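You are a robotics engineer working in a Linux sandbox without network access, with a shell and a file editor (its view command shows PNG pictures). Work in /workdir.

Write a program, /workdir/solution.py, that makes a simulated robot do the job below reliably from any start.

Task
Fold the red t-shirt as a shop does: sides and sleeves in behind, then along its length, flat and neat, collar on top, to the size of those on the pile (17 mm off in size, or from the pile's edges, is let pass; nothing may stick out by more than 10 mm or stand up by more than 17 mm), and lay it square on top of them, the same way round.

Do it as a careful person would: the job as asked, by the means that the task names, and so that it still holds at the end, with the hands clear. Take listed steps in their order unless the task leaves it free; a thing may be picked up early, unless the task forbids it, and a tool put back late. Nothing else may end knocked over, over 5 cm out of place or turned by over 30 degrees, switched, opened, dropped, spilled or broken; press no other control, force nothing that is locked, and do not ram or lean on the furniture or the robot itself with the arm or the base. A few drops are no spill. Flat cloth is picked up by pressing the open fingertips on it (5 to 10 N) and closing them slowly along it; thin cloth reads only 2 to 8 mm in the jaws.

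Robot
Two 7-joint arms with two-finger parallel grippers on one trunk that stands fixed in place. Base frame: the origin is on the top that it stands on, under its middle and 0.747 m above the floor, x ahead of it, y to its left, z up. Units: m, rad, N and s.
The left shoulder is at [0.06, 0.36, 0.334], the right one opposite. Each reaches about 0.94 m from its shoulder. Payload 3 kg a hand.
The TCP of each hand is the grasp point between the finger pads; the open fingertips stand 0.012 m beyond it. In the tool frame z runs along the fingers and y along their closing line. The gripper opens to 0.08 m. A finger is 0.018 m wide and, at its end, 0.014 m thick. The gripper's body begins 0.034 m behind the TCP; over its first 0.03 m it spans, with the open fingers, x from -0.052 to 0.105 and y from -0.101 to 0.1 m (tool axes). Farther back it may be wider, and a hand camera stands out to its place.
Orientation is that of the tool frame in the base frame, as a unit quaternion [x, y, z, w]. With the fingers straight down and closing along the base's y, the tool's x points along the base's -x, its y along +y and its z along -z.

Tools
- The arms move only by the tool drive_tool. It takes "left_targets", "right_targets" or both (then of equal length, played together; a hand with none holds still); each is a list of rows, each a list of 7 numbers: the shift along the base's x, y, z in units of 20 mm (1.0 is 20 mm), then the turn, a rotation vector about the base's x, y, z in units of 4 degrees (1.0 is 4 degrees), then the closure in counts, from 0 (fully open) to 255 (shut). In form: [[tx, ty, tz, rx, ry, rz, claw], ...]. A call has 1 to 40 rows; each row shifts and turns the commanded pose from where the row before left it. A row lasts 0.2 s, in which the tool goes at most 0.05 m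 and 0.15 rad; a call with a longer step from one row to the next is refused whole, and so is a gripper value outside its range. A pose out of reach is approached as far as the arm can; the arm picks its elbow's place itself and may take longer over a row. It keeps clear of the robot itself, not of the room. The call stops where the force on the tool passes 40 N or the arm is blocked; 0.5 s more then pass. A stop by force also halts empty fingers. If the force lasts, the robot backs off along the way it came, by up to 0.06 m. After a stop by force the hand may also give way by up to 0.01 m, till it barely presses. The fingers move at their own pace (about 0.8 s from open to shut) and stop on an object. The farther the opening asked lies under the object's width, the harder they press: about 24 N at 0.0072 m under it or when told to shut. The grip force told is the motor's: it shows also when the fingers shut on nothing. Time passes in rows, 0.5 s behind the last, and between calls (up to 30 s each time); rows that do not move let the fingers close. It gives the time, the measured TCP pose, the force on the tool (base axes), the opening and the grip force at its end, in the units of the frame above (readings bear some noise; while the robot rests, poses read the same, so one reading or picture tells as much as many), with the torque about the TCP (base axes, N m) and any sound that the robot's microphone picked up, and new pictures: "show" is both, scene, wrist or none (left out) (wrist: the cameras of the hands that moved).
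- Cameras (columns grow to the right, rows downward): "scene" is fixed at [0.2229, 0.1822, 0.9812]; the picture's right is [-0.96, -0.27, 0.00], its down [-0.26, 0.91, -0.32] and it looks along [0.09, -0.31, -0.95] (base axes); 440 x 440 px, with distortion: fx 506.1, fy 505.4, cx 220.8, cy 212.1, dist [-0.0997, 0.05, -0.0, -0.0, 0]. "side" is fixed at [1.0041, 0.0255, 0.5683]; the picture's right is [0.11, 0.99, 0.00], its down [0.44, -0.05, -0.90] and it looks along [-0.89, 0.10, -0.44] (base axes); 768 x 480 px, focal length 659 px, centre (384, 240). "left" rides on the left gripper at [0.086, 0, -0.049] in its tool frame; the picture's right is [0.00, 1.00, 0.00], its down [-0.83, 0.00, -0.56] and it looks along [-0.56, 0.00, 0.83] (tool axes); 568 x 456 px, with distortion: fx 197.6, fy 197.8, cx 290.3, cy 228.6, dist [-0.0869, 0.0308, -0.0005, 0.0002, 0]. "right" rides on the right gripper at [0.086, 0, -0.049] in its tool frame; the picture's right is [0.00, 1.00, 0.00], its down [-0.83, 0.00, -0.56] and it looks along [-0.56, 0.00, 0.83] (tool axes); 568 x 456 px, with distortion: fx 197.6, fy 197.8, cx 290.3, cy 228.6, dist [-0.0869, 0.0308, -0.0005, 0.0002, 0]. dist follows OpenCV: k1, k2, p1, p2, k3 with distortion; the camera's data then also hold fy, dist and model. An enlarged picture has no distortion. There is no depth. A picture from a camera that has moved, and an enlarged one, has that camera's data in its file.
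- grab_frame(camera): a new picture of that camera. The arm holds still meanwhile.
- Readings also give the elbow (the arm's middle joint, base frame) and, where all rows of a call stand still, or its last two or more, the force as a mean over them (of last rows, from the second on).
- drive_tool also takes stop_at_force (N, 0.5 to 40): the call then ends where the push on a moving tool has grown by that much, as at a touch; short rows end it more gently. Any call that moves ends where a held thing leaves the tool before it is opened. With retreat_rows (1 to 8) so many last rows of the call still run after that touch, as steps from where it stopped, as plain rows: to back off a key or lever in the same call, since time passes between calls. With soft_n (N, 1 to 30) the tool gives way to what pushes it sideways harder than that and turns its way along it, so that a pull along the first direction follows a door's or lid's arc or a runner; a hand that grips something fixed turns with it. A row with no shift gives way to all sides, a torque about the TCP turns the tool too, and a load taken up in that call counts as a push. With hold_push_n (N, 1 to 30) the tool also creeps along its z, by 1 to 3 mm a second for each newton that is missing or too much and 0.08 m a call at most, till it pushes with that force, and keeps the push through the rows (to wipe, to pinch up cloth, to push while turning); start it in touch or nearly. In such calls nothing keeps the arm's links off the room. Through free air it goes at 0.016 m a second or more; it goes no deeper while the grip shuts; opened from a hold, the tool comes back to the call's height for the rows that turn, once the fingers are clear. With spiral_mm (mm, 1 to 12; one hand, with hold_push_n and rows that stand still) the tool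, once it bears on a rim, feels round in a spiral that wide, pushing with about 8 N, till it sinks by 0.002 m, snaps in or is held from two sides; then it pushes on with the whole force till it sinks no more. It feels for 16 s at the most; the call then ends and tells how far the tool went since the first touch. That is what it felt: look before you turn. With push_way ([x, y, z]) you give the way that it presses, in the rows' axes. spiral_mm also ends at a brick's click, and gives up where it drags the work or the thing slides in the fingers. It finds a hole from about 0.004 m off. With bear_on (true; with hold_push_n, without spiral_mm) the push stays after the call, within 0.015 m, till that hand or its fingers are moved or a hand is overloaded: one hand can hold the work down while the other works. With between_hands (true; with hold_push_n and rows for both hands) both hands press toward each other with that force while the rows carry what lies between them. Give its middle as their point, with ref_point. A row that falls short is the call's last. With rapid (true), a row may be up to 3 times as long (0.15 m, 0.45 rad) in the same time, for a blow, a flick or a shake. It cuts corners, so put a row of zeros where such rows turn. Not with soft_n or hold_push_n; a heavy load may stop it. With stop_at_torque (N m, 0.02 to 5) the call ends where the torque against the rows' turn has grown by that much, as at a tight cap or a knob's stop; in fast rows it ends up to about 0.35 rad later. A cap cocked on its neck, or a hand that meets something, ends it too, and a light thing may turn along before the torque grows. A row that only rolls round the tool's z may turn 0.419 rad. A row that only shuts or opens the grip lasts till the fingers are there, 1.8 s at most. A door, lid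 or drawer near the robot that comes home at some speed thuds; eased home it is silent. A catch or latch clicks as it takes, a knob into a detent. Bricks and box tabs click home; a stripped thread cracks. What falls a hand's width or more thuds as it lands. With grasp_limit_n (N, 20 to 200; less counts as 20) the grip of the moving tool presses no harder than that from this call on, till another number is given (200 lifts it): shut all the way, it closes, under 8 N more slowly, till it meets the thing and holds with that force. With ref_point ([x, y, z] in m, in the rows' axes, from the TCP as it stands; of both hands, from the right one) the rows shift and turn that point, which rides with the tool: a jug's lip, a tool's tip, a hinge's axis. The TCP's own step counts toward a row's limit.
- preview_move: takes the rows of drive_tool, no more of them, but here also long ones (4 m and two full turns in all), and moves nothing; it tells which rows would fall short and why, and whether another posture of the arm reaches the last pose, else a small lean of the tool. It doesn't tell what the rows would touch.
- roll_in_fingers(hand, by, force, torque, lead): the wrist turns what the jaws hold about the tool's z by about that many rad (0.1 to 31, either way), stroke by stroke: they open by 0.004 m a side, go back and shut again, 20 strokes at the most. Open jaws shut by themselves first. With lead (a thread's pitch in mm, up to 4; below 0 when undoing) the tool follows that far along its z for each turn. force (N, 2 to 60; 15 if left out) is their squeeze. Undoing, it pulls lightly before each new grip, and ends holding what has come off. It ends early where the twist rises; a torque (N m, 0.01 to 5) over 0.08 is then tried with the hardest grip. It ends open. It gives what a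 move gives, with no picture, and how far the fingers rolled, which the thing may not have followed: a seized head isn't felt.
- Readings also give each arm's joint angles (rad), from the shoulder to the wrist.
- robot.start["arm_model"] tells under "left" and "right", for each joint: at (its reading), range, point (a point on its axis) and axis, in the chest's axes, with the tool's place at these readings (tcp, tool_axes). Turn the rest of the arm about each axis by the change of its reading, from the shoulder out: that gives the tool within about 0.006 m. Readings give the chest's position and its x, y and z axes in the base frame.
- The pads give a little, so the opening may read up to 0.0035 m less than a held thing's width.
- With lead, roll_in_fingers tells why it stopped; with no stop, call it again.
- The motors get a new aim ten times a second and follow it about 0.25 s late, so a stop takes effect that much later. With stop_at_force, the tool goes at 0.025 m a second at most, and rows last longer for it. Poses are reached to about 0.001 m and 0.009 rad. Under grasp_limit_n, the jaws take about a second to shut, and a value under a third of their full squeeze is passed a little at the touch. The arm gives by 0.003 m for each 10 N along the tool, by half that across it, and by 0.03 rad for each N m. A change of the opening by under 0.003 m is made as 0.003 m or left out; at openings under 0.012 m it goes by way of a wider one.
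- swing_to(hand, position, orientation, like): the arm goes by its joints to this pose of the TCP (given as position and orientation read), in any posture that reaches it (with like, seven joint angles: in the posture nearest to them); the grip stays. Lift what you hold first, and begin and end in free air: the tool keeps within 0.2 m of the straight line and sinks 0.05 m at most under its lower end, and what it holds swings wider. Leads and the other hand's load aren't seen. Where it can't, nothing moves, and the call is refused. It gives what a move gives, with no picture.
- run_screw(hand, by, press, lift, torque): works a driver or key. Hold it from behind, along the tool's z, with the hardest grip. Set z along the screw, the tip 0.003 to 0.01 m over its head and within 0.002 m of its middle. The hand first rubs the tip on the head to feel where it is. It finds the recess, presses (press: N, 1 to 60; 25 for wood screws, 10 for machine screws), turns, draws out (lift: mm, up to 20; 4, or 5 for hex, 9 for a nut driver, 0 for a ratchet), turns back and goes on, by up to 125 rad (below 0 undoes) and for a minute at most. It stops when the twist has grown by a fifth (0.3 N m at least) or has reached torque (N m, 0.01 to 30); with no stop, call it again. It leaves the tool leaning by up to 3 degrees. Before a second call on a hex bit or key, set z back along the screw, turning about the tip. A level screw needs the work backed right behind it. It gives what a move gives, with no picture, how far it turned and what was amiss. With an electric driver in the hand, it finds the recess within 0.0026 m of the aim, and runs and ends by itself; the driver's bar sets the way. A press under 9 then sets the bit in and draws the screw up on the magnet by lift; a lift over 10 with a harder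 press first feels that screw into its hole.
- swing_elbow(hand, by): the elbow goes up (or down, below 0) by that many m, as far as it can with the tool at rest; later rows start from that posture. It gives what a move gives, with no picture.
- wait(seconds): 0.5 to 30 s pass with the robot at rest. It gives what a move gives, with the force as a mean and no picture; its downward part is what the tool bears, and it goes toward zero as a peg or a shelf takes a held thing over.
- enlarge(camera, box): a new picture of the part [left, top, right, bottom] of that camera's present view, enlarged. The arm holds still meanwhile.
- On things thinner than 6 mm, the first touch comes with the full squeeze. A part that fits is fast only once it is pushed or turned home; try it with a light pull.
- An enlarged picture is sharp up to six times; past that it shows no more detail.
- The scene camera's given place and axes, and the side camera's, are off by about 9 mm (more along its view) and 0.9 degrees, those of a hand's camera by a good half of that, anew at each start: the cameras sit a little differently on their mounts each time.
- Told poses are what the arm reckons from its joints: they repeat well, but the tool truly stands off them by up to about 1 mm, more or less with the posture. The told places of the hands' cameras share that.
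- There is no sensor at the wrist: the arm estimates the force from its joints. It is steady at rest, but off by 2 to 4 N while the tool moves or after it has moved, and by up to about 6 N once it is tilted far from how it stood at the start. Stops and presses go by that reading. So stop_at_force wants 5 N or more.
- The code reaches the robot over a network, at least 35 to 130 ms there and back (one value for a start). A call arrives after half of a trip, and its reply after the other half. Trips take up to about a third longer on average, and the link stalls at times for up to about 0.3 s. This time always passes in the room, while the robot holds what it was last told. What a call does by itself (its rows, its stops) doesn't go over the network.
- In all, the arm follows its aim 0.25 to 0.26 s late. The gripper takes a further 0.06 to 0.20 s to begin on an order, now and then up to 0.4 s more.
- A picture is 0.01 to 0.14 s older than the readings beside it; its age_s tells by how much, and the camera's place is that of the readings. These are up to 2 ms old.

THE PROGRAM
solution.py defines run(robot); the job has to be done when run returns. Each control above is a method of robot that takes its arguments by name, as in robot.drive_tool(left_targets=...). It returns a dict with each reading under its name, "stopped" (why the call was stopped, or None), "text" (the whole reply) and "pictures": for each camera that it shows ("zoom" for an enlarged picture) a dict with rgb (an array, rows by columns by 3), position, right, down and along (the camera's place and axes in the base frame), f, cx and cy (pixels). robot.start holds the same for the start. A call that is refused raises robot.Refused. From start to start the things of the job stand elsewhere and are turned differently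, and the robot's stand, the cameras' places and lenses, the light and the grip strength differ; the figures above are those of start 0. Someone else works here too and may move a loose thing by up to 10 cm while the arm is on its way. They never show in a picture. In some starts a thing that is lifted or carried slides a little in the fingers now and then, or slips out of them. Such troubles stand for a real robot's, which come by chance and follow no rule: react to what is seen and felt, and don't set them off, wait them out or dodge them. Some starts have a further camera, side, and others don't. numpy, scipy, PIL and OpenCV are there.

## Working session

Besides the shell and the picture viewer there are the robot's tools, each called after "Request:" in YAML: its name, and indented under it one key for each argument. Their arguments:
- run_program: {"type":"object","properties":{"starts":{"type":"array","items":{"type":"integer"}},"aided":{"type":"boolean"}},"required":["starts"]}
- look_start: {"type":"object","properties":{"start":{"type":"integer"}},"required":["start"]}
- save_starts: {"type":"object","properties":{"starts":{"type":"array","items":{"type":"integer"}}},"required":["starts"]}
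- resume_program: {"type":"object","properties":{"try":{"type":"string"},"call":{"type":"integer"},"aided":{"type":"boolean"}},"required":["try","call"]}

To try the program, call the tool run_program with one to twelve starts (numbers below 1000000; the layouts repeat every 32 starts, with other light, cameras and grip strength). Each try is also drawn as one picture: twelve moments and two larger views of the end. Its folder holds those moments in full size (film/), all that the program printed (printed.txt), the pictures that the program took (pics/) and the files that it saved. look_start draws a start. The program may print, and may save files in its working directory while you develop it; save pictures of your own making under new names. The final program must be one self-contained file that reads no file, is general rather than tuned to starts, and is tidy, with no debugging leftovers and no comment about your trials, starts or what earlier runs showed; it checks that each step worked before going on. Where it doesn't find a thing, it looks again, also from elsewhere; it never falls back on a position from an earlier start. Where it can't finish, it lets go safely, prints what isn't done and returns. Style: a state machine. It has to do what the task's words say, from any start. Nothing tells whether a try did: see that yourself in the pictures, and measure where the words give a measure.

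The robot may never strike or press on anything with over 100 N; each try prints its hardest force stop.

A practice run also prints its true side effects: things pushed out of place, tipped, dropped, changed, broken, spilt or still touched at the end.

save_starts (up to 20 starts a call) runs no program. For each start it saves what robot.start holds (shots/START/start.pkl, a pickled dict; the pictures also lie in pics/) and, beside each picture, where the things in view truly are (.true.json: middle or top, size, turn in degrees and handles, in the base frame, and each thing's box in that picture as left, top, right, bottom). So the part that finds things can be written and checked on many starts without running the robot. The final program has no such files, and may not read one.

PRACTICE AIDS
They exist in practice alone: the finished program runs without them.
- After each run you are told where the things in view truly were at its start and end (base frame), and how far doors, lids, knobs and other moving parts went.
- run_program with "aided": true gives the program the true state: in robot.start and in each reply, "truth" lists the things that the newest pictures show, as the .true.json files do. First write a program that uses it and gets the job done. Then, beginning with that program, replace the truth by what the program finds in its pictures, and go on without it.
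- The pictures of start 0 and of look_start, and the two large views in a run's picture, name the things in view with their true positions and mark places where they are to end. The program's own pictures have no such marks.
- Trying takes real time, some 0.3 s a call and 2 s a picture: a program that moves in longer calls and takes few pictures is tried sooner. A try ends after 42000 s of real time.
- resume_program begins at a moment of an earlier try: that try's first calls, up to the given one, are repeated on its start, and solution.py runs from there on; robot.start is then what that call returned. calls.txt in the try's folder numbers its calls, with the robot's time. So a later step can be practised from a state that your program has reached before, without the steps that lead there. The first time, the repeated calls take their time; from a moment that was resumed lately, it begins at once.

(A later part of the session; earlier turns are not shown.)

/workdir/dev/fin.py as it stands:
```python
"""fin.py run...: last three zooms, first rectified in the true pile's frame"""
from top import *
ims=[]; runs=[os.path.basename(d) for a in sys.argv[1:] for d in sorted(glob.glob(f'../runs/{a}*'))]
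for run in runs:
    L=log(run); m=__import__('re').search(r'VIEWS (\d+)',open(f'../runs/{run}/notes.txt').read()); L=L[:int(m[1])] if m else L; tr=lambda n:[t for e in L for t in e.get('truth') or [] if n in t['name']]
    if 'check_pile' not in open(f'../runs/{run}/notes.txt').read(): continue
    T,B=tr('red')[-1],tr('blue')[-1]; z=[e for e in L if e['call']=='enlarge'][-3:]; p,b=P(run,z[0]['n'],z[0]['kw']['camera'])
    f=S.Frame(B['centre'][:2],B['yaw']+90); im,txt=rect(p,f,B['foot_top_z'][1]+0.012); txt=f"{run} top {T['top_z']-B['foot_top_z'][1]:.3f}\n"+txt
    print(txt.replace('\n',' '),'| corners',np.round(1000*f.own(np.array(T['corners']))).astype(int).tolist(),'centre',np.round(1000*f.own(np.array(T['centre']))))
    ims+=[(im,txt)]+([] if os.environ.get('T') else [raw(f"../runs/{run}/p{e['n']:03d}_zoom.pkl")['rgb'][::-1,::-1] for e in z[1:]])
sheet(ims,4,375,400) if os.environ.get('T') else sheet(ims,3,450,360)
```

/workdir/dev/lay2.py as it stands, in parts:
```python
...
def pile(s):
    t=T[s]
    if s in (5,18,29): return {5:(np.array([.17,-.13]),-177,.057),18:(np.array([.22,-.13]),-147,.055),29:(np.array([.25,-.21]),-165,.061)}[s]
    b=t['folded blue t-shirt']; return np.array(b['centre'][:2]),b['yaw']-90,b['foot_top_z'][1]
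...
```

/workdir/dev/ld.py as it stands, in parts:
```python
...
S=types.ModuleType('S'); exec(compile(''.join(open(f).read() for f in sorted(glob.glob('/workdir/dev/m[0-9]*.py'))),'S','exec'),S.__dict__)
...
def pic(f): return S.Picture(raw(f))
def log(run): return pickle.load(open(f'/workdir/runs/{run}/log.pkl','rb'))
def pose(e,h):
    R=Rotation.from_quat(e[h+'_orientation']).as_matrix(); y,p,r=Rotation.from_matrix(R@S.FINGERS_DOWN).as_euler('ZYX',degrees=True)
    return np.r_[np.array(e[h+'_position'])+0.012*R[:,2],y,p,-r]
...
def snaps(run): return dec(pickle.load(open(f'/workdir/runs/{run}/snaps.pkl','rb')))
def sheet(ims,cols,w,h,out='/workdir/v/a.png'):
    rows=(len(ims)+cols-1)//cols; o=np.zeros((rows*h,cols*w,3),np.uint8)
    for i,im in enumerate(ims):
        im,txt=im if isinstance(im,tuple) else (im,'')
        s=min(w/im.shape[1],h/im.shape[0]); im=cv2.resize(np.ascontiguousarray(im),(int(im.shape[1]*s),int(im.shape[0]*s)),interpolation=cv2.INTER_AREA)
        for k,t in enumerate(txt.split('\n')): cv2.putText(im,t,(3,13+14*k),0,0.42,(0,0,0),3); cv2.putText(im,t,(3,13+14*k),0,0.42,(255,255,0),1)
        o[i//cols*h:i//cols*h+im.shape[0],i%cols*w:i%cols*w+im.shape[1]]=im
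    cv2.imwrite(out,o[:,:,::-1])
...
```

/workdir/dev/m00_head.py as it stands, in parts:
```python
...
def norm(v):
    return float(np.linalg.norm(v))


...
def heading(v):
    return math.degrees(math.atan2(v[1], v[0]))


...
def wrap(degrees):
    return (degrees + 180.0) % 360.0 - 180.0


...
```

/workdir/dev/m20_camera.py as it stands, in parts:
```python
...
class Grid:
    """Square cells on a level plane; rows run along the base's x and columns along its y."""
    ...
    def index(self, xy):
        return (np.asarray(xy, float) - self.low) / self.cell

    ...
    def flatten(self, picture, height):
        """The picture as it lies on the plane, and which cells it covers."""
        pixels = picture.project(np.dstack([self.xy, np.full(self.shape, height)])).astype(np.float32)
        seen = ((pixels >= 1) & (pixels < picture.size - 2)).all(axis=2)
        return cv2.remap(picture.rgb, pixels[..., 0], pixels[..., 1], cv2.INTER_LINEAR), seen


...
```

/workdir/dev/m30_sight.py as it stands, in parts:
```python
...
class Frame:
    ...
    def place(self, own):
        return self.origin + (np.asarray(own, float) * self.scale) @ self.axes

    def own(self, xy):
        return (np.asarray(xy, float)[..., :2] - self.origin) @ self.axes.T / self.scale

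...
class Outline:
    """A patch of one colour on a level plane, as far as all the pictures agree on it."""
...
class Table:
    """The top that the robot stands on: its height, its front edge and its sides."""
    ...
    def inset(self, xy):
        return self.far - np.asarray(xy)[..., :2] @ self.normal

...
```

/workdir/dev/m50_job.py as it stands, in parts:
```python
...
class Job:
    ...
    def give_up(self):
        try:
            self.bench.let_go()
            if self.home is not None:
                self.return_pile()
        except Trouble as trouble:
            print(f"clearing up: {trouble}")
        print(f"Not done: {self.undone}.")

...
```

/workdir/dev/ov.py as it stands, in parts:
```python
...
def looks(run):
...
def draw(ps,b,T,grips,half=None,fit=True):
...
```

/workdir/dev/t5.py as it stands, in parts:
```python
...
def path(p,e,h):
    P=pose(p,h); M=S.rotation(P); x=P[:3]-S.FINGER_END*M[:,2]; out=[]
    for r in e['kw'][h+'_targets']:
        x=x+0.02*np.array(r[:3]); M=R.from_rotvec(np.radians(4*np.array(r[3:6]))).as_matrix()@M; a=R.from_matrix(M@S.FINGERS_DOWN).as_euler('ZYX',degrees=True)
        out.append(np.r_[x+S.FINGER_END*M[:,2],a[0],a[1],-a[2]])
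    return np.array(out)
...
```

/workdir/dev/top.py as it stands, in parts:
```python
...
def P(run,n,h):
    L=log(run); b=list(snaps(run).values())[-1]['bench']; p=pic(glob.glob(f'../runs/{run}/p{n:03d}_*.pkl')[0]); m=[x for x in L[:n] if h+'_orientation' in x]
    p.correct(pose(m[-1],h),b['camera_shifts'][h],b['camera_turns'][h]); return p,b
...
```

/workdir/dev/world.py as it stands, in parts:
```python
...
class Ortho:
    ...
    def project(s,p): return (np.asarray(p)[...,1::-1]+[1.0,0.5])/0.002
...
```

```bash
cd /workdir/dev; T=1 python3 fin.py 077 | cut -c1-260; cat top.py
```

```text
077_start293 top 0.028 size [242, 207] fold 5 collar 8 right 13 left 5 | corners [[-111, -90], [100, -106], [102, 84], [-114, 87]] centre [-12.  -3.]
077_start299 top 0.028 size [232, 203] fold -6 collar 10 right -1 left 15 | corners [[-101, -88], [117, -81], [99, 110], [-103, 91]] centre [-2. 10.]
077_start301 top 0.029 size [244, 183] fold 2 collar 12 right -8 left 2 | corners [[115, -76], [106, 87], [-114, 84], [-105, -84]] centre [-8. -0.]
077_start303 top 0.035 size [227, 195] fold -12 collar 10 right -10 left 16 | corners [[129, -76], [110, 109], [-95, 81], [-98, -74]] centre [9. 8.]
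077_start306 top 0.030 size [243, 175] fold 1 collar 12 right -10 left -4 | corners [[-113, -75], [133, -50], [99, 90], [-105, 72]] centre [-9. -1.]
077_start309 top 0.029 size [239, 198] fold 3 collar 6 right -1 left 10 | corners [[-89, -95], [116, -59], [82, 104], [-114, 75]] centre [-7.  2.]
077_start313 top 0.030 size [233, 181] fold -6 collar 10 right -3 left -6 | corners [[-103, -90], [111, -87], [125, 60], [-104, 82]] centre [-9. -4.]
077_start315 top 0.031 size [234, 183] fold -4 collar 8 right 4 left -11 | corners [[-104, -97], [103, -98], [108, 68], [-108, 78]] centre [-10.  -8.]
077_start316 top 0.030 size [230, 194] fold -5 collar 6 right 17 left -12 | corners [[101, -103], [113, 70], [-100, 74], [-96, -90]] centre [ -5. -17.]
"""helpers for fin.py"""
from ld import *
def P(run,n,h):
    L=log(run); b=list(snaps(run).values())[-1]['bench']; p=pic(glob.glob(f'../runs/{run}/p{n:03d}_*.pkl')[0]); m=[x for x in L[:n] if h+'_orientation' in x]
    p.correct(pose(m[-1],h),b['camera_shifts'][h],b['camera_turns'][h]); return p,b
def rect(p,f,z):
    """f: frame with origin in the pile's true middle"""
    g=S.Grid((-0.16,-0.15),(0.16,0.15),0.0007); xy=f.place(g.xy); px=p.project(np.dstack([xy,np.full(g.shape,z)])).astype(np.float32)
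    im=cv2.remap(p.rgb,px[...,0],px[...,1],cv2.INTER_LINEAR); t=S.tones(im,np.ones(g.shape,bool)); m=S.largest_patch(S.is_red(*t))
    if m.sum()<20000: m=S.largest_patch(S.is_blue(*t))
    q=g.xy[m]; h=np.array([.1145,.0945]); mm=lambda x:np.round(1000*x).astype(int).tolist()
    txt=f'size {mm(np.ptp(q,axis=0))} fold {mm(-q[:,0].min()-h[0])} collar {mm(q[:,0].max()-h[0])}\nright {mm(-q[:,1].min()-h[1])} left {mm(q[:,1].max()-h[1])}' if len(q) else ''
    cv2.rectangle(im,tuple(np.int32(g.index(-h)[::-1])),tuple(np.int32(g.index(h)[::-1])),(0,255,0),1); return im[::-1,::-1],txt
```

View /workdir/v/a.png

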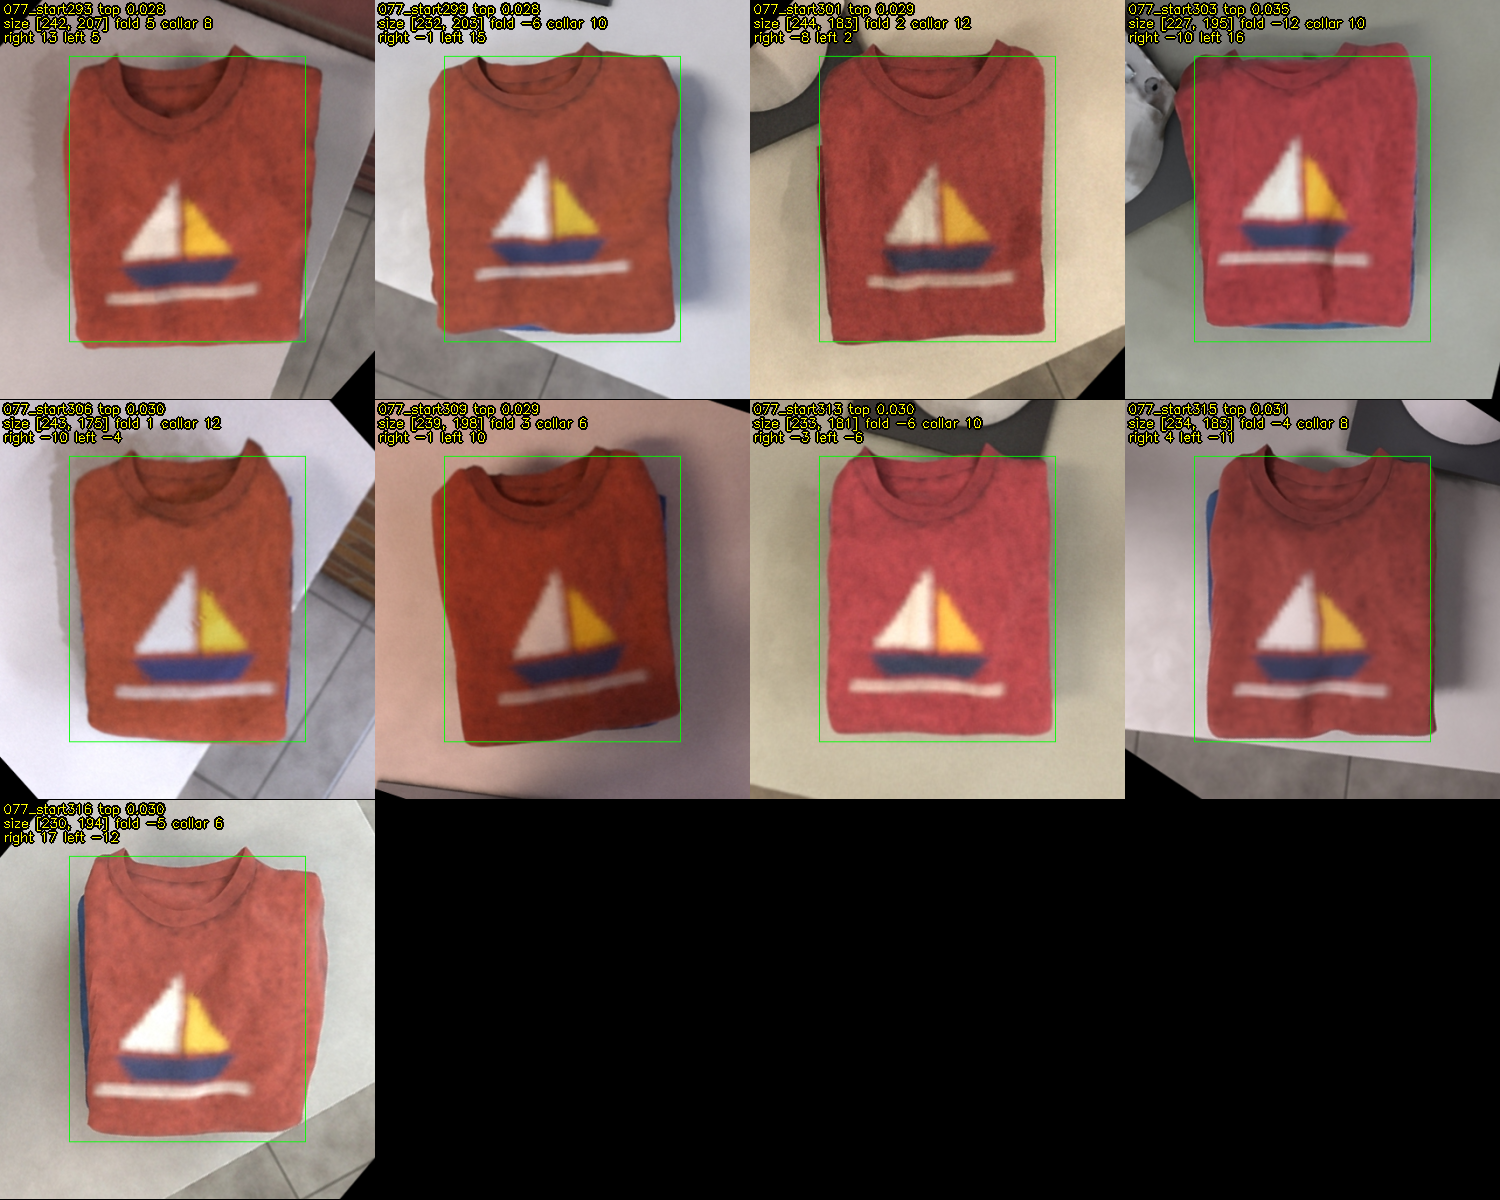

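```bash
cd /workdir/dev; cat ov.py; cat > t23.py <<'E'
"""strip, packet (in the frame used for the carry) and result (in the measured pile frame)"""
from ov import *
from top import P
ims=[]; runs=[os.path.basename(d) for a in sys.argv[1:] for d in sorted(glob.glob(f'../runs/{a}*'))]
def view(p,f,z,txt):
    g=S.Grid((-0.03,-0.13),(0.27,0.13),0.001); xy=f.place(g.xy); px=p.project(np.dstack([xy,np.full(g.shape,z)])).astype(np.float32)
    im=cv2.remap(p.rgb,px[...,0],px[...,1],cv2.INTER_LINEAR); cv2.rectangle(im,tuple(np.int32(g.index(np.array([0,-.0915]))[::-1])),tuple(np.int32(g.index(np.array([.22,.0915]))[::-1])),(0,255,0),1); ims.append((im[::-1,::-1],txt))
def prof(own): return ' '.join(f'{1000*q.min():4.0f}{1000*q.max():4.0f}|' for x in(.02,.07,.12,.17) for q in [own[np.abs(own[:,0]-x)<.006,1]] if len(q))+f' x {1000*own[:,0].min():.0f} {1000*own[:,0].max():.0f}'
for run in runs:
    sn=snaps(run); L=log(run); ks=[k for k in sn if sn[k]['state']=='carry']
    if not ks: continue
    k=ks[0]; n,ps,b,T,grips=[x for x in looks(run) if x[0]<=k+4][-1]; o=draw(ps,b,T,grips)[1]; f=sn[k]['job']['frame']; pile=sn[k]['bench']['pile']
    view(min(ps,key=lambda p:S.norm(p.position[:2]-o.middle)),f,o.height+.007,run)
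    k2=min(q for q in sn if q>k and sn[q]['state'] in('recover','finish','return_pile')); e=[e for e in L[:k2+3] if e['call']=='enlarge'][-1]; p,_=P(run,e['n'],e['kw']['camera'])
    view(p,pile.frame,pile.top+.011,''); r=S.Outline([p],S.is_red,pile.top+.011,b['table'],S.Grid(pile.middle-.2,pile.middle+.2,.0015))
    B=[t for e in L[:k2] for t in e.get('truth') or [] if 'blue' in t['name']][-1]; R=[t for e in L[:k2+3] for t in e.get('truth') or [] if 'red' in t['name']][-1]
    print(run[:3],run[9:],'packet',prof(f.own(o.points)),'C',(1000*f.own(T['centre'])).round(),'N',(1000*f.own(T['neck'])).round(),f'turn {S.wrap(pile.frame.angle-f.angle):.0f}')
    print('        result',prof(pile.frame.own(r.points)),'C',(1000*pile.frame.own(R['centre'])).round(),'N',(1000*pile.frame.own(R['neck'])).round(),'blue',(1000*pile.frame.own(B['centre'])).round(),round(S.wrap(B['yaw']+90-pile.frame.angle)),(1000*pile.size).round(),pile.middle.round(2))
sheet(ims,6,260,300)
E
python3 t23.py 077 076_start262 076_start270
```

```text
"""ov.py run... : every look of these runs, rectified, with outline, truth and the following pinch"""
from ld import *
def looks(run):
    L=log(run); sn=snaps(run); out=[]
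    for i,e in enumerate(L):
        if e['call']=='enlarge' and L[i-1]['call']=='enlarge' :
            k=max([k for k in sn if k<=e['n']],default=min(sn)); b=sn[k]['bench']; ps=[]
            for j in(i-1,i):
                h=L[j]['kw']['camera']; p=pic(f'/workdir/runs/{run}/p{j+1:03d}_zoom.pkl'); m=[x for x in L[:j] if h+'_orientation' in x]
                if m: p.correct(pose(m[-1],h),b['camera_shifts'][h],b['camera_turns'][h] if 'camera_turns' in b else np.zeros(3))
                ps.append(p)
            T=[t for x in L[:i+1] for t in x.get('truth') or [] if t['name']=='red t-shirt']
            grips=[]
            for x in L[i+1:]:
                if x['call']=='enlarge': break
                hs=[h for h in S.HANDS if x['kw'].get(h+'_targets') and x['kw'][h+'_targets'][-1][6]==255]
                if hs: grips=[pose(x,h) for h in hs]; break
            out.append((e['n'],ps,b,T[-1] if T else None,grips))
    return out
def draw(ps,b,T,grips,half=None,fit=True):
    tb=b['table']; z=tb.height+0.005
    r=S.Outline(ps,S.is_red,z,tb,S.Grid(*S.WORK_AREA,0.005)); lo,hi=r.points.min(0),r.points.max(0); half=half or (hi-lo).max()/2+0.04; c=(lo+hi)/2
    o=S.Outline(ps,S.is_red,z,tb,S.Grid(lo-.05,hi+.05,0.0015)); g=S.Grid(c-half,c+half,half/300)
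    p=min(ps,key=lambda p:S.norm(p.position[:2]-c)); im=g.flatten(p,z)[0].copy()
    px=lambda xy:np.int32(g.index(xy)[...,::-1]*8)
    for k in cv2.findContours(o.mask.astype(np.uint8),0,1)[0]: cv2.polylines(im,[px(o.grid.low+k[:,0,::-1]*o.grid.cell)],1,(0,255,0),1,cv2.LINE_AA,3)
    if T:
        for i,q in enumerate(T['own_corners']+[T['neck']]): cv2.circle(im,tuple(px(q[:2])),24,(0,0,255),-1,8,3)
    for P in grips:
        d=S.direction(P[3]+90)*0.018; cv2.line(im,tuple(px(P[:2]-d)),tuple(px(P[:2]+d)),(0,255,255),2,8,3)
    im=np.ascontiguousarray(im[::-1,::-1])
    if T:
        for i,q in enumerate(T['own_corners']+[T['neck']]): cv2.putText(im,'0123N'[i],tuple(600-px(q[:2])//8+4),0,0.6,(0,0,255),2)
    return im,o
if __name__=='__main__':
    ims=[]
    for a in sys.argv[2:]:
        run,*sel=a.split(':'); ls=looks(run)
        for n,ps,b,T,grips in ([ls[int(i)] for i in sel[0].split(',') if -len(ls)<=int(i)<len(ls)] if sel else ls[1:]):
            im,o=draw(ps,b,T,grips); ims.append((im,f'{run} #{n} A{o.area:.3f}'+(f" open {T['lies_open']} top {T['top_z']-b['table'].height:.3f}" if T else '')))
    c=int(sys.argv[1]); w=min(600,1500//c); sheet(ims,c,w,w)
077 293 packet  -85  88|  -86  89|  -90  85|  -89  81| x -5 214 C [103.  -3.] N [146.  -6.] turn 36
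        result  -91  90|  -98  94| -102  98| -107  99| x -9 234 C [99. -3.] N [219.   9.] blue [112.  -1.] 0 [221. 184.] [ 0.44 -0.4 ]
077 299 packet  -93  93|  -92  94|  -91  87|  -89  70| x -1 242 C [104.   1.] N [226.  18.] turn -63
        result  -89 102|  -86 107|  -88 110|  -92 107| x 4 236 C [110.   9.] N [223.  25.] blue [112.  -0.] -1 [221. 184.] [0.35 0.45]
077 301 packet  -86  87|  -87  88|  -90  87|  -75  83| x -1 224 C [105.  -5.] N [154. -16.] turn 23
        result  -86  87|  -86  90|  -87  95|  -90  91| x -4 239 C [104.  -2.] N [231.  -5.] blue [112.  -2.] -1 [222. 184.] [0.27 0.45]
077 303 packet  -83  84|  -85  83|  -83  78|  -82  70| x 3 246 C [107.   1.] N [230.  17.] turn -98
        result  -78  90|  -79  95|  -85 101|  -86 108| x 0 233 C [105.   8.] N [225.  15.] blue [111.  -0.] -1 [221. 183.] [0.37 0.45]
077 306 packet  -80  79|  -82  83|  -84  82|  -84  81| x -2 207 C [104.  -4.] N [142. -23.] turn 36
        result  -80  79|  -83  82|  -85  86|  -86  90| x -4 240 C [104.  -2.] N [228.  -7.] blue [113.  -1.] -1 [220. 183.] [ 0.49 -0.4 ]
077 309 packet  -86  87|  -86  86|  -86  85|  -85  84| x -2 228 C [103.  -1.] N [212.  -4.] turn 26
        result  -95  82|  -90  86|  -87  97|  -84 103| x -6 234 C [106.   1.] N [216.  17.] blue [113.  -1.] -1 [222. 185.] [ 0.35 -0.42]
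077 313 packet  -88  89|  -90  87|  -87  87|  -84  87| x -3 244 C [106.  -2.] N [230.  11.] turn 26
        result  -91  89|  -90  88|  -90  87|  -92  85| x 1 235 C [102.  -4.] N [224.   7.] blue [111.  -0.] -1 [221. 183.] [0.3  0.39]
077 315 packet  -87  88|  -89  89|  -86  87|  -88  85| x -3 239 C [103.  -1.] N [221.  -4.] turn 24
        result  -96  87|  -95  85|  -96  84|  -96  84| x -2 229 C [99. -5.] N [210.  -7.] blue [113.   1.] -1 [221. 183.] [0.34 0.25]
077 316 packet  -84  85|  -86  87|  -86  87|  -85  86| x 1 201 C [105.  -4.] N [138.  19.] turn 76
        result  -85  88|  -99  86| -106  84| -107  83| x 3 235 C [107. -13.] N [220.   3.] blue [113.   4.] -3 [220. 182.] [0.43 0.43]
076 262 packet  -88  88|  -88  88|  -82  83|  -82  81| x -2 220 C [101.   4.] N [206.  -1.] turn -11
        result  -91  90|  -87  91|  -85  99|  -83 102| x -4 226 C [101.   6.] N [212.  13.] blue [110.  -0.] -1 [219. 182.] [0.33 0.47]
076 270 packet  -90  89|  -89  94|  -89  89|  -88  85| x -4 241 C [104.   2.] N [228.   6.] turn -35
        result  -92 -77|  -90  92|  -92  98|  -90 100| x 4 229 C [99.  6.] N [208.  18.] blue [110.   0.] 0 [222. 184.] [0.32 0.49]
```

View /workdir/v/a.png

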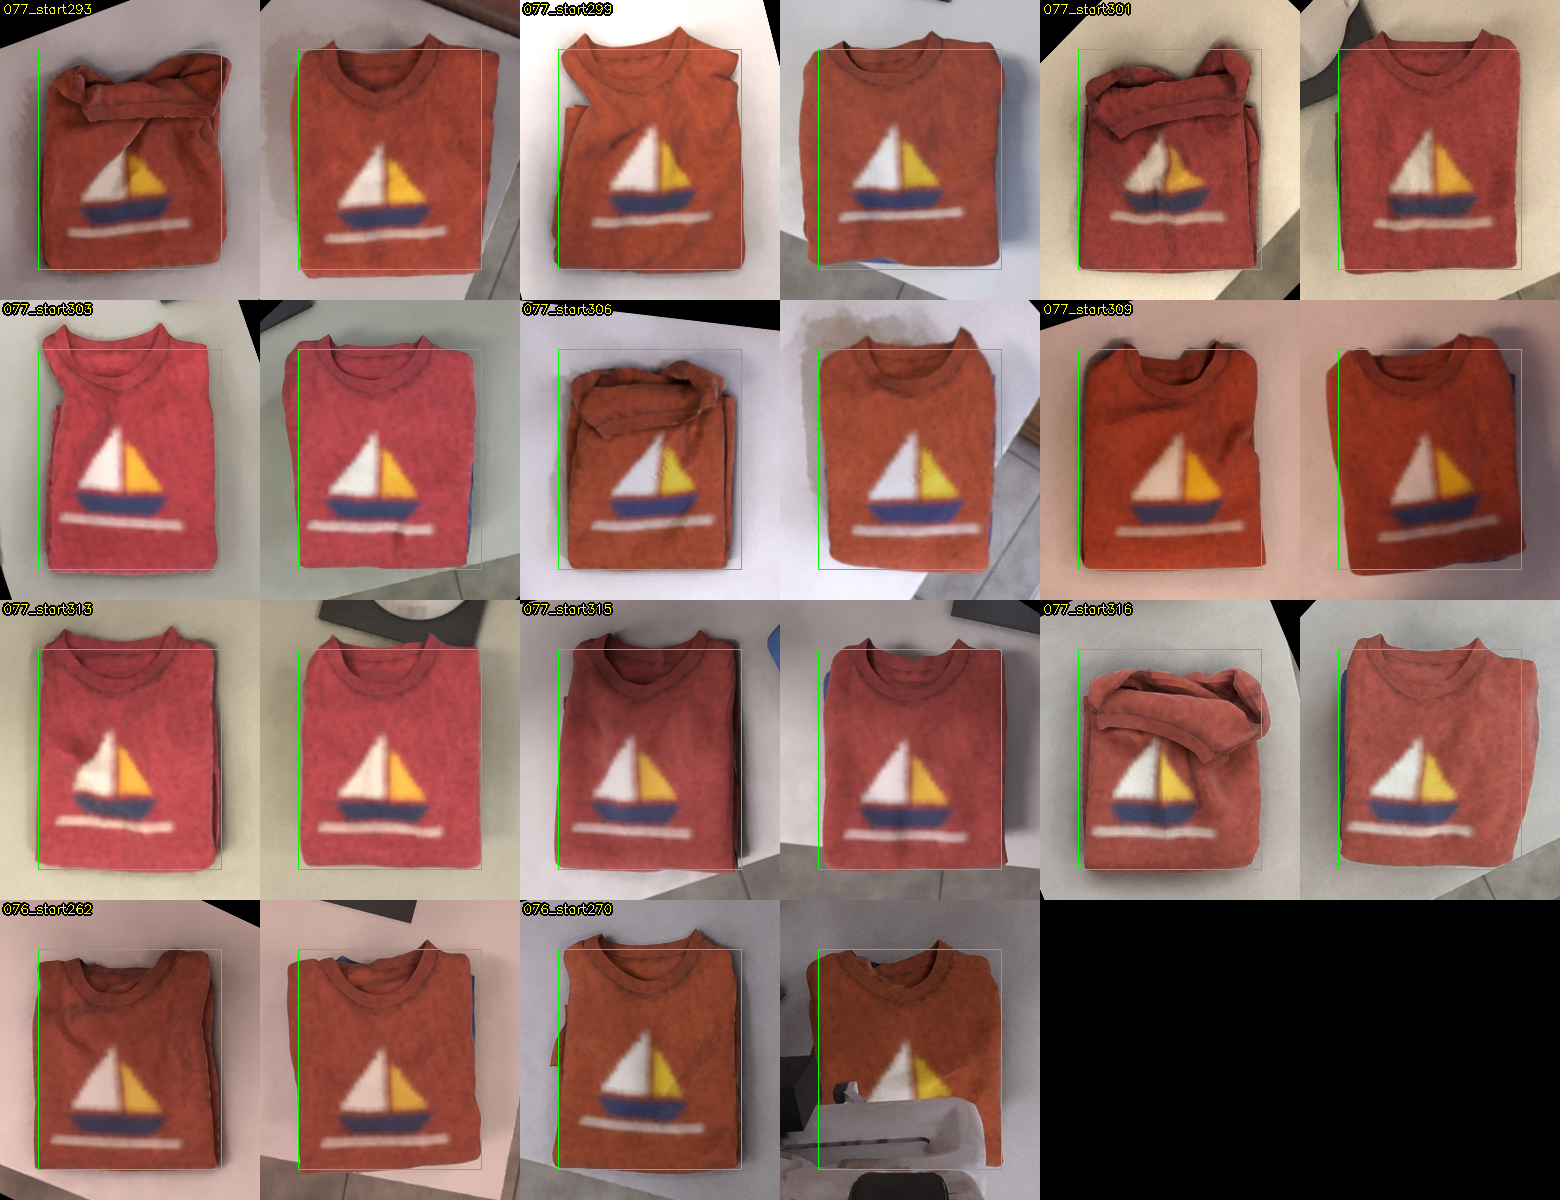

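```bash
cd /workdir/dev; cat > t24.py <<'E'
from ld import *
from top import P
runs=[os.path.basename(d) for a in sys.argv[1:] for d in sorted(glob.glob(f'../runs/{a}*'))]
for run in runs:
    sn=snaps(run); L=log(run); ks=[k for k in sn if sn[k]['state']=='carry']
    if not ks: continue
    k=ks[0]; f=sn[k]['job']['frame']; b=sn[k]['bench']; pile=b['pile']
    es=[e for e in L[k:k+25] if e['call']=='drive_tool' and all(e['kw'].get(h+'_targets') and e['kw'][h+'_targets'][-1][6]==255 for h in S.HANDS)]
    if not es: continue
    k2=min([q for q in sn if q>k and sn[q]['state'] in('recover','finish','return_pile')]); e=[e for e in L[:k2+3] if e['call']=='enlarge'][-1]; p,_=P(run,e['n'],e['kw']['camera'])
    own=pile.frame.own(S.Outline([p],S.is_red,pile.top+.011,b['table'],S.Grid(pile.middle-.2,pile.middle+.2,.0015)).points)
    out=[]
    for h in S.HANDS:
        rows=np.vstack([e['kw'][h+'_targets'] for e in es[1:]]); p=np.array(es[0][h+'_position']); R=Rotation.from_quat(es[0][h+'_orientation']).as_matrix(); path=[(p+.012*R[:,2],R)]
        for r in rows: p=p+r[:3]*.02; R=Rotation.from_rotvec(np.radians(r[3:6])*4).as_matrix()@R; path.append((p+.012*R[:,2],R))
        i=max(i for i,(p,R) in enumerate(path) if p[2]>pile.top+0.185)
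        def d(F,p,R): return f"{np.degrees(np.arcsin(-R[:2,2]@F.axes[1])):4.0f}{np.degrees(np.arcsin(-R[:2,2]@F.axes[0])):4.0f}{(S.heading(R[:2,0])-F.angle)%180-90:4.0f}"
        out.append(d(f,*path[0])+' >'+d(pile.frame,*path[i])+' >'+d(pile.frame,*path[-1])+f' o{es[0][h+"_opening"]*1000:.0f} end{1000*pile.frame.own(pose(es[-1],h))[1]:4.0f}')
    print(run[:3],run[9:],*[f'{500*(q.min()+q.max()):3.0f}/{1000*np.ptp(q):.0f}' for x in(.03,.17) for q in [own[np.abs(own[:,0]-x)<.006,1]]],'||',' || '.join(out))
E
python3 t24.py 073 074 076 077
```

```text
073 160  -4/191  18/177 ||  -19  -6 -17 > -22  -9 -10 > -19 -11 -12 o10 end -48 ||    6   0  -3 >  12 -53  -5 >  18  18  -3 o12 end  47
073 169   1/180   6/197 ||  -12  -0  -2 > -21 -26   3 > -21  -3   6 o12 end -50 ||   37  -6   9 >  24 -15  38 >  24 -15  43 o11 end  47
074 192   0/172  -2/189 ||  -20  -4 -11 > -17 -20 -11 > -18 -13 -11 o10 end -48 ||    6  -0  -2 >  12 -53  -3 >  20  -4  -3 o10 end  48
074 194  -5/181 -20/202 ||  -34  14  25 > -38 -22  26 > -29   1  26 o8 end -49 ||   18  -1   2 >  21  -9   1 >  28  -0   1 o10 end  47
074 196   2/177  -8/196 ||   37  -2   2 >  37  15   2 >  35   0   2 o19 end  47 ||  -19   1   5 > -22  -8   7 > -30   5   7 o17 end -49
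074 200   1/166   8/181 ||  -22  -1  -2 > -20 -14  -1 > -20  -2  -1 o10 end -49 ||   12  -1   2 >  21  -3   2 >  20  -0   2 o14 end  48
074 211  -3/173 -11/178 ||   16  -1   1 >  19  -4   2 >  18   2   2 o13 end  49 ||  -19   1   3 > -20   1   3 > -26  -0   3 o12 end -49
076 262  -0/181  10/184 ||  -14   1   4 > -21 -26   3 > -22  -0   3 o9 end -47 ||   18  -0   0 >  21 -13   1 >  27   7   0 o11 end  48
076 267   4/199 -17/192 ||  -17   0   0 > -20 -25  -3 > -16 -11  -5 o10 end -51 ||   18  -2   5 >  11 -49   6 >  21  -5   7 o8 end  49
076 270 -84/16   5/190 ||  -21  -2  -7 > -20  -6  -7 > -28   1  -6 o11 end -50 ||   13   0  -2 >   9 -67  -0 >   2 -26   2 o10 end  48
077 293  -1/183  -4/206 ||   19  -0  -0 >  23  -7  -0 >  22   2  -1 o11 end  49 ||  -17  -1  -5 >  -7 -39 -13 > -20  -6 -15 o12 end -48
077 299   8/192   7/199 ||  -10  -3 -14 >  -3 -45 -14 >  -9 -12 -14 o10 end -50 ||   22   4 -10 >  27 -16 -10 >  26   5 -11 o9 end  49
077 301   1/174   1/181 ||  -17  -1  -3 > -25  -8  -3 > -18  -9  -3 o19 end -50 ||   17  -0  -0 >   5 -59   2 >  19  -7   2 o17 end  49
077 303   6/168  11/194 ||  -12  -2  -8 > -11 -28  -8 > -11 -14  -7 o10 end -51 ||   21   3  -9 >  19 -42 -13 >  23  -5 -14 o8 end  48
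077 306   1/160   2/175 ||   11  -1   3 >  20   6   1 >  21   1   1 o18 end  49 ||  -21   0   2 > -22  -8   6 > -22  -1   7 o20 end -48
077 309  -6/178  10/187 ||   21  -0   1 >  20 -12   1 >  21  -0   1 o11 end  48 ||  -12  -1  -4 > -19   3  -2 > -25   9  -1 o11 end -50
077 313  -1/181  -3/177 ||  -20  -3  -8 > -15 -52  -3 > -14 -12  -1 o9 end -49 ||    5  -1  11 >  19 -23  15 >  22  -6  17 o11 end  48
077 315  -4/181  -6/180 ||  -21  -1  -3 > -16 -48   1 > -19 -12   2 o11 end -50 ||    6  -0   2 >  17  15   6 >  16   4   8 o15 end  48
077 316   0/176 -12/190 ||  -33  16  27 > -35  -4  29 > -29  11  30 o9 end -47 ||   18  -0   1 >  25 -13  -1 >  30   0  -1 o9 end  47
```

```bash
cd /workdir/dev; cat t15.py; python3 t15.py 077 | cut -c1-250; cat > t25.py <<'E'
"""strips before the length fold"""
from ov import *
ims=[]; runs=[os.path.basename(d) for a in sys.argv[1:] for d in sorted(glob.glob(f'../runs/{a}*'))]
for run in runs:
    sn=snaps(run); ks=[k for k in sn if sn[k]['state']=='fold_length']
    if not ks: continue
    k=ks[0]; n,ps,b,T,grips=[x for x in looks(run) if x[0]<=k+4][-1]; o=draw(ps,b,T,grips)[1]; f=sn[k]['job']['frame']; own=f.own(o.points)
    print(run,*[f'{1000*q.min():4.0f}{1000*q.max():4.0f}={1000*np.ptp(q):.0f}|' for x in(.02,.1,.2,.26,.32,.38) for q in [own[np.abs(own[:,0]-x)<.006,1]] if len(q)],(1000*f.own(T['own_corners'])).round().astype(int).tolist())
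    g=S.Grid((-0.03,-0.13),(0.47,0.13),0.0009); xy=f.place(g.xy); p=min(ps,key=lambda p:S.norm(p.position[:2]-o.middle)); px=p.project(np.dstack([xy,np.full(g.shape,o.height)])).astype(np.float32)
    ims.append((cv2.remap(p.rgb,px[...,0],px[...,1],cv2.INTER_LINEAR)[::-1,::-1],run))
sheet(ims,5,290,556)
E
python3 t25.py 077
```

```text
"""t15.py RUN...: side folds: pinch, landing and resulting crease, in the frame before the fold (shift by the neck)"""
from ov import *
for run in sorted(os.path.basename(d) for a in sys.argv[1:] for d in glob.glob(f'/workdir/runs/{a}*')):
    try: sn=snaps(run); L=log(run); lk=looks(run)
    except Exception as e: continue
    for (n,ps,b,T,grips),nx in zip(lk,lk[1:]):
        k=min([k for k in sn if k>n],default=None); k0=max(k for k in sn if k<=n)
        if k is None or not grips or not T: continue
        e0,e1=sn[k0]['job']['edges'],sn[k]['job']['edges']
        if sn[k0]['state']=='inspect': e0={}
        if len(e1)!=len(e0)+1: continue
        side=[s for s in e1 if s not in e0][0]; f=sn[k]['job']['frame']
        seg=[x for x in L if n<x['n']<nx[0] and x['call']=='drive_tool' and all(x['kw'].get(h+'_targets') and x['kw'][h+'_targets'][-1][6]==255 for h in S.HANDS)]
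        P=sorted([(f.own(pose(seg[0],h)[:2])*[1,side],f.own(pose(seg[-1],h)[:2])*[1,side]) for h in S.HANDS],key=lambda p:p[0][0])
        im,o=draw(*nx[1:]); own=f.own(o.points)*[1,side]
        N0,N1=[f.own(t['neck'])*[1,side] for t in (T,nx[3])]; C=f.own(T['own_corners'])*[1,side]; tip=C[2:][C[2:,1].argmax()]
        r=lambda x:np.round(1000*np.array(x)).astype(int).tolist()
        print(run[:3],run[9:],len(e1),'hem',r(P[0][0]),'>',r(P[0][1][1]),'slv',r(P[1][0]),'>',r(P[1][1]),'tip',r(tip),'mid',r([(p[0][1]+p[1][1])/2 for p in P]),'crease',[r(q.max()) for x in (.02,.1,.2,.28,.33,.39) for q in [own[np.abs(own[:,0]-x)<.006,1]] if len(q)],'N',r(N0[1]),r(N1[1]))
077 293 1 hem [12, 139] > 47 slv [323, 238] > [325, -53] tip [334, 249] mid [93, 92] crease [91, 92, 89, 86, 87, 85] N 8 10
077 293 2 hem [37, 150] > 33 slv [313, 227] > [321, -37] tip [330, 226] mid [91, 95] crease [88, 88, 87, 87, 88, 88] N -8 -3
077 295 1 hem [14, 146] > 39 slv [327, 227] > [329, -43] tip [340, 234] mid [93, 92] crease [94, 91, 89, 87, 87, 85] N 5 10
077 295 2 hem [9, 144] > 37 slv [322, 234] > [325, -44] tip [338, 241] mid [90, 95] crease [89, 90, 93, 90, 91, 91] N -6 -2
077 299 1 hem [10, 140] > 49 slv [317, 224] > [324, -37] tip [329, 227] mid [95, 94] crease [91, 93, 90, 86, 86] N 35 37
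077 299 2 hem [20, 160] > 24 slv [315, 217] > [311, -31] tip [295, 247] mid [92, 93] crease [97, 92, 95, 90, 86, 75] N 20 18
077 301 1 hem [17, 145] > 41 slv [306, 236] > [311, -49] tip [325, 243] mid [93, 93] crease [96, 96, 94, 91, 92] N 32 33
077 301 2 hem [21, 155] > 17 slv [322, 232] > [319, -52] tip [324, 239] mid [86, 90] crease [85, 89, 89, 87, 86, 83] N 5 6
077 303 1 hem [8, 140] > 47 slv [326, 232] > [330, -46] tip [341, 234] mid [94, 93] crease [98, 98, 92, 85, 84] N 40 36
077 303 2 hem [17, 161] > 9 slv [327, 240] > [325, -60] tip [327, 253] mid [85, 90] crease [77, 82, 82, 80, 80, 81] N 11 15
077 306 1 hem [8, 145] > 39 slv [329, 233] > [329, -48] tip [340, 241] mid [92, 92] crease [99, 99, 94, 88, 90, 90] N -10 -5
077 306 2 hem [38, 151] > 26 slv [320, 234] > [326, -47] tip [321, 239] mid [88, 93] crease [82, 80, 72, 64, 60, 59] N 7 0
077 309 1 hem [9, 145] > 40 slv [323, 237] > [324, -51] tip [331, 243] mid [93, 93] crease [90, 96, 98, 93, 94, 89] N 2 5
077 309 2 hem [38, 151] > 30 slv [314, 242] > [319, -57] tip [330, 242] mid [90, 92] crease [91, 89, 84, 80, 77, 74] N 1 -10
077 313 1 hem [10, 151] > 35 slv [322, 232] > [326, -48] tip [331, 244] mid [93, 92] crease [90, 89, 87, 83, 83, 81] N 18 25
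077 313 2 hem [21, 143] > 35 slv [328, 232] > [326, -40] tip [337, 237] mid [89, 96] crease [96, 95, 92, 87, 86, 85] N -6 -10
077 315 1 hem [14, 141] > 45 slv [318, 237] > [322, -51] tip [332, 246] mid [93, 93] crease [92, 92, 89, 88, 88, 87] N 34 37
077 315 2 hem [21, 154] > 22 slv [303, 231] > [301, -42] tip [307, 239] mid [88, 94] crease [94, 97, 94, 85, 82, 77] N 1 -9
077 316 1 hem [8, 146] > 38 slv [323, 236] > [327, -47] tip [337, 238] mid [92, 94] crease [79, 76, 70, 64, 59, 49] N 22 19
077 316 2 hem [20, 135] > 49 slv [315, 224] > [314, -29] tip [323, 229] mid [92, 97] crease [94, 97, 95, 91, 90, 85] N -6 -9
077_start293  -82  84=167|  -84  83=167|  -84  83=167|  -83  84=167|  -85  83=168|  -83  85=168| [[14, -28], [8, 16], [334, -61], [328, 56]]
077_start295  -84  86=170|  -85  86=171|  -88  85=174|  -85  86=171|  -85  87=172|  -86  84=170| [[10, -21], [4, 24], [328, -37], [338, 54]]
077_start299  -87  86=173|  -85  89=174|  -90  89=179|  -88  90=179|  -85  90=176|  -78  83=161| [[16, -15], [3, 26], [330, -52], [330, -2]]
077_start301  -86  80=166|  -88  84=172|  -88  85=173|  -89  85=173|  -89  82=171|  -83  81=164| [[8, -29], [13, 12], [328, -53], [324, 58]]
077_start303  -76  79=155|  -80  85=165|  -80  84=164|  -78  83=161|  -77  83=160|  -77  80=158| [[21, 3], [4, 31], [328, -62], [331, 52]]
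077_start306  -81  80=161|  -81  81=162|  -80  77=157|  -76  74=150|  -78  71=149|  -78  73=151| [[12, -21], [15, 20], [336, -29], [340, 57]]
077_start309  -82  83=165|  -87  84=171|  -88  84=173|  -85  85=170|  -87  83=171|  -85  84=169| [[11, -19], [12, 10], [332, -70], [333, 47]]
077_start313  -89  86=175|  -88  87=175|  -87  87=174|  -86  86=172|  -86  85=171|  -83  85=168| [[-1, -20], [16, 28], [342, -53], [326, 53]]
077_start315  -89  83=172|  -87  88=176|  -87  89=176|  -87  85=171|  -85  82=167|  -82  79=161| [[6, -34], [16, 8], [310, -50], [321, 52]]
077_start316  -79  80=159|  -83  85=168|  -83  86=170|  -83  86=169|  -83  85=168|  -79  84=163| [[3, -11], [19, 20], [332, -49], [343, 17]]
```

View /workdir/v/a.png

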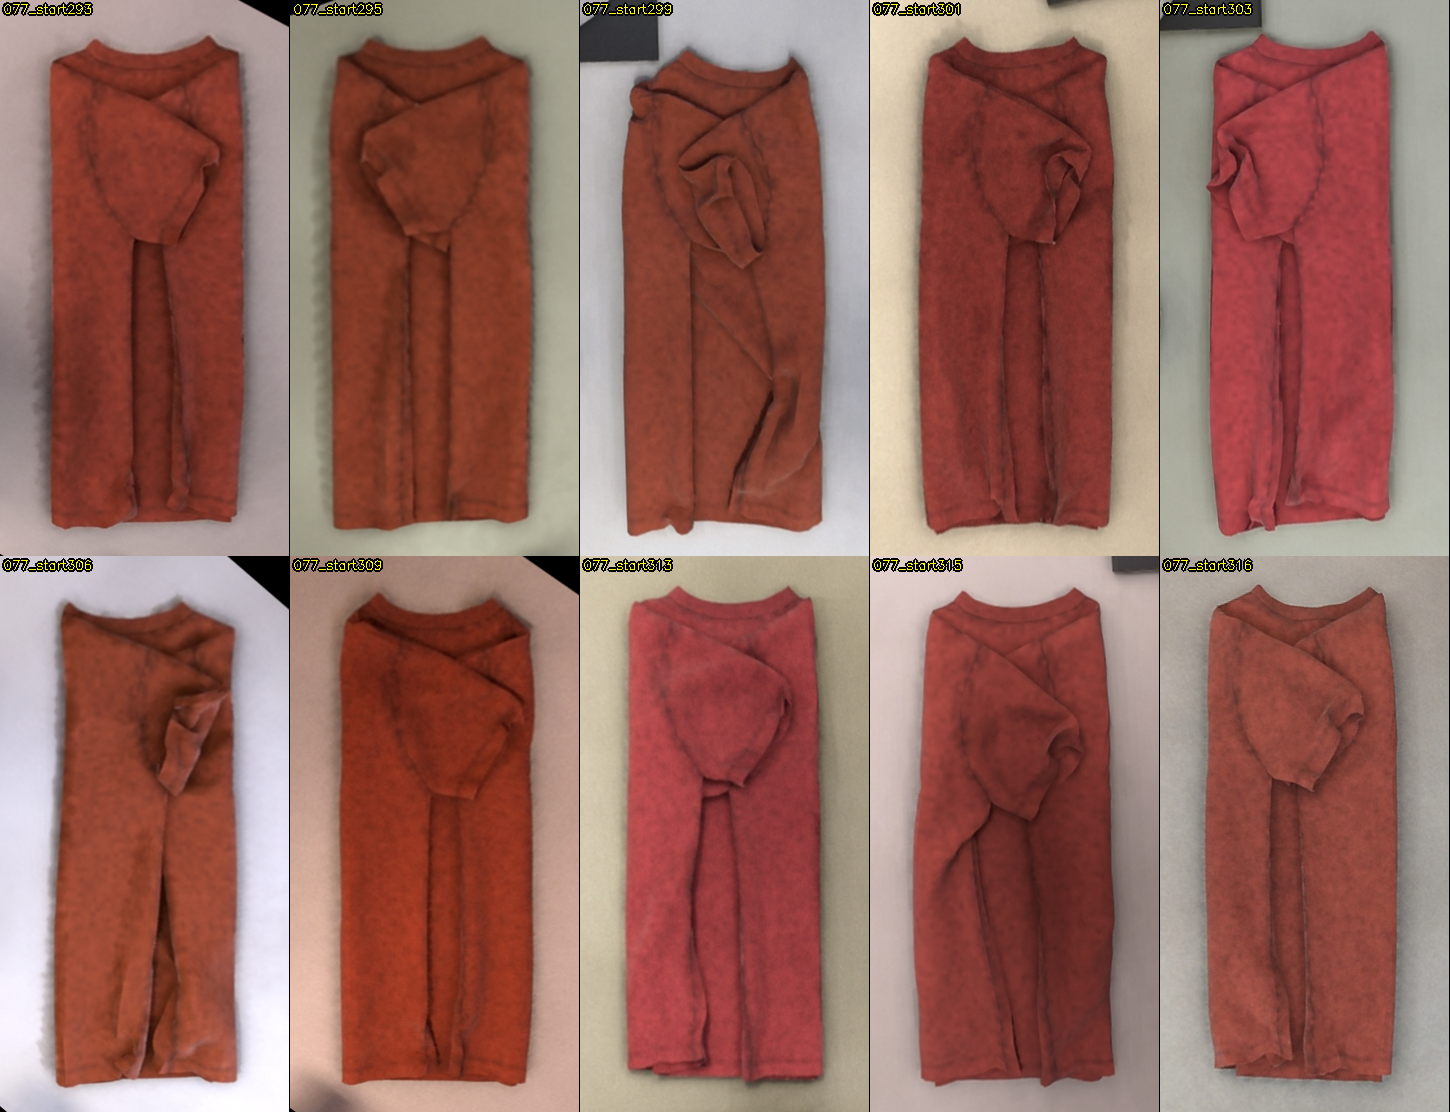

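```bash
cd /workdir/dev; ls ../runs/077_start289/p0*; cat > d1.py <<'E'
from ld import *
ps=[pic(f) for f in sorted(glob.glob('../runs/077_start289/p0*'))[:2]]; t=S.Table(ps,-0.005); print(S.heading(t.normal),t.far,t.sides)
g=S.Grid((-0.1,-0.9),(0.9,0.9),0.0024); ims=[]
for p in ps:
    im=g.flatten(p,-0.005)[0].copy(); im[np.abs(t.inset(g.xy))<0.0015]=(0,255,0); ims.append(im[::-1,::-1])
sheet(ims,2,750,420)
E
python3 d1.py; cp ../v/a.png ../v/b.png; python3 ov.py 5 077_start305 077_start295:-5,-4,-3; grep -v "press\|shut" ../runs/077_start305/notes.txt | sed -n 12,60p | cut -c1-170
```

```text
../runs/077_start289/p002_left.pkl
../runs/077_start289/p003_right.pkl
3.0000000000000004 0.5280000000000002 [(array([-0.05233596,  0.99862953]), np.float64(0.43793655382435825)), (array([ 0.05233596, -0.99862953]), np.float64(0.4710767111989349))]
   plan 0 cost 3.4 r [0.162, -0.055][50, 30]->[0.164, -0.163, 0.017][58, 33, 0]
#62 (m62) inspect t 71.9 w 413 open 0.43 top 0.034
#67 (m63) spread t 75.1 w 418 open 0.43 top 0.034
#67 (m63) draw_out t 75.1 w 429 open 0.43 top 0.034
   plan 0 cost 5.0 l [0.376, 0.25][40, 15]->[0.534, 0.311, 0.017][45, 0, -5]
#79 (m79) inspect t 116.0 w 838 open 0.41 top 0.032
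#84 (m80) spread t 119.2 w 842 open 0.41 top 0.032
   plan 0 cost 2.8 l [0.533, 0.316][-76, 16]->[0.41, 0.371, 0.017][-57, 15, -2] r [0.215, -0.014][132, 0]->[0.252, -0.064, 0.017][157, -2, -12]
#97 (m97) inspect t 152.7 w 1366 open 0.52 top 0.028
#102 (m98) gather t 157.3 w 1373 open 0.52 top 0.028
   plan 0 cost 0.7 l [0.304, 0.133][-43, 13]->[0.25, 0.062, 0.037][-43, 10, -3]
#119 (m119) inspect t 187.2 w 1931 open 0.18 top 0.094
#124 (m120) draw_out t 190.4 w 1954 open 0.18 top 0.094
   plan 0 cost 13.0 r [0.334, 0.135][40, -2]->[0.164, -0.163, 0.017][-61, 7, -6]
PRINT draw_out: the t-shirt is no longer where it was seen
#127 (m126) recover t 197.6 w 1961 open 0.18 top 0.094
#129 (m129) inspect t 200.6 w 1963 open 0.18 top 0.094
#134 (m130) draw_out t 203.9 w 1970 open 0.18 top 0.094
   plan 0 cost 1.5 r [0.333, 0.136][49, -1]->[0.164, -0.163, 0.017][35, 29, 13]
#145 (m145) inspect t 228.3 w 2340 open 0.44 top 0.044
#150 (m146) spread t 231.5 w 2347 open 0.44 top 0.044
#150 (m146) draw_out t 231.5 w 2360 open 0.44 top 0.044
   plan 0 cost 6.9 l [0.268, 0.2][-81, 31]->[0.534, 0.311, 0.017][-83, 4, 2]
#161 (m161) inspect t 269.3 w 2666 open 0.4 top 0.045
#166 (m162) spread t 272.9 w 2672 open 0.4 top 0.045
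   plan 0 cost 2.4 l [0.53, 0.297][-18, 6]->[0.409, 0.359, 0.017][-19, 2, -5] r [0.33, -0.08][6, 5]->[0.259, -0.054, 0.017][-17, 4, 10]
#179 (m179) inspect t 300.6 w 3151 open 0.32 top 0.039
#184 (m180) spread t 302.7 w 3156 open 0.32 top 0.039
#184 (m180) draw_out t 302.7 w 3167 open 0.32 top 0.039
   plan 0 cost 1.1 l [0.231, -0.002][-18, 4]->[0.534, 0.311, 0.017][-17, 4, -2]
#195 (m195) inspect t 338.7 w 3549 open 0.37 top 0.045
#200 (m196) spread t 341.9 w 3554 open 0.37 top 0.045
   plan 0 cost 2.3 l [0.565, 0.316][-29, 12]->[0.409, 0.359, 0.017][-51, 18, -2] r [0.25, 0.083][107, 1]->[0.259, -0.054, 0.017][139, 1, -9]
#210 (m210) inspect t 368.1 w 3978 open 0.49 top 0.034
#215 (m211) gather t 372.4 w 3983 open 0.49 top 0.034
   plan 0 cost 0.8 l [0.294, 0.165][-40, 16]->[0.25, 0.062, 0.037][-40, 10, -3]
#234 (m234) inspect t 404.4 w 4447 open 0.2 top 0.076
HALT
END t 404.4 w 4447
```

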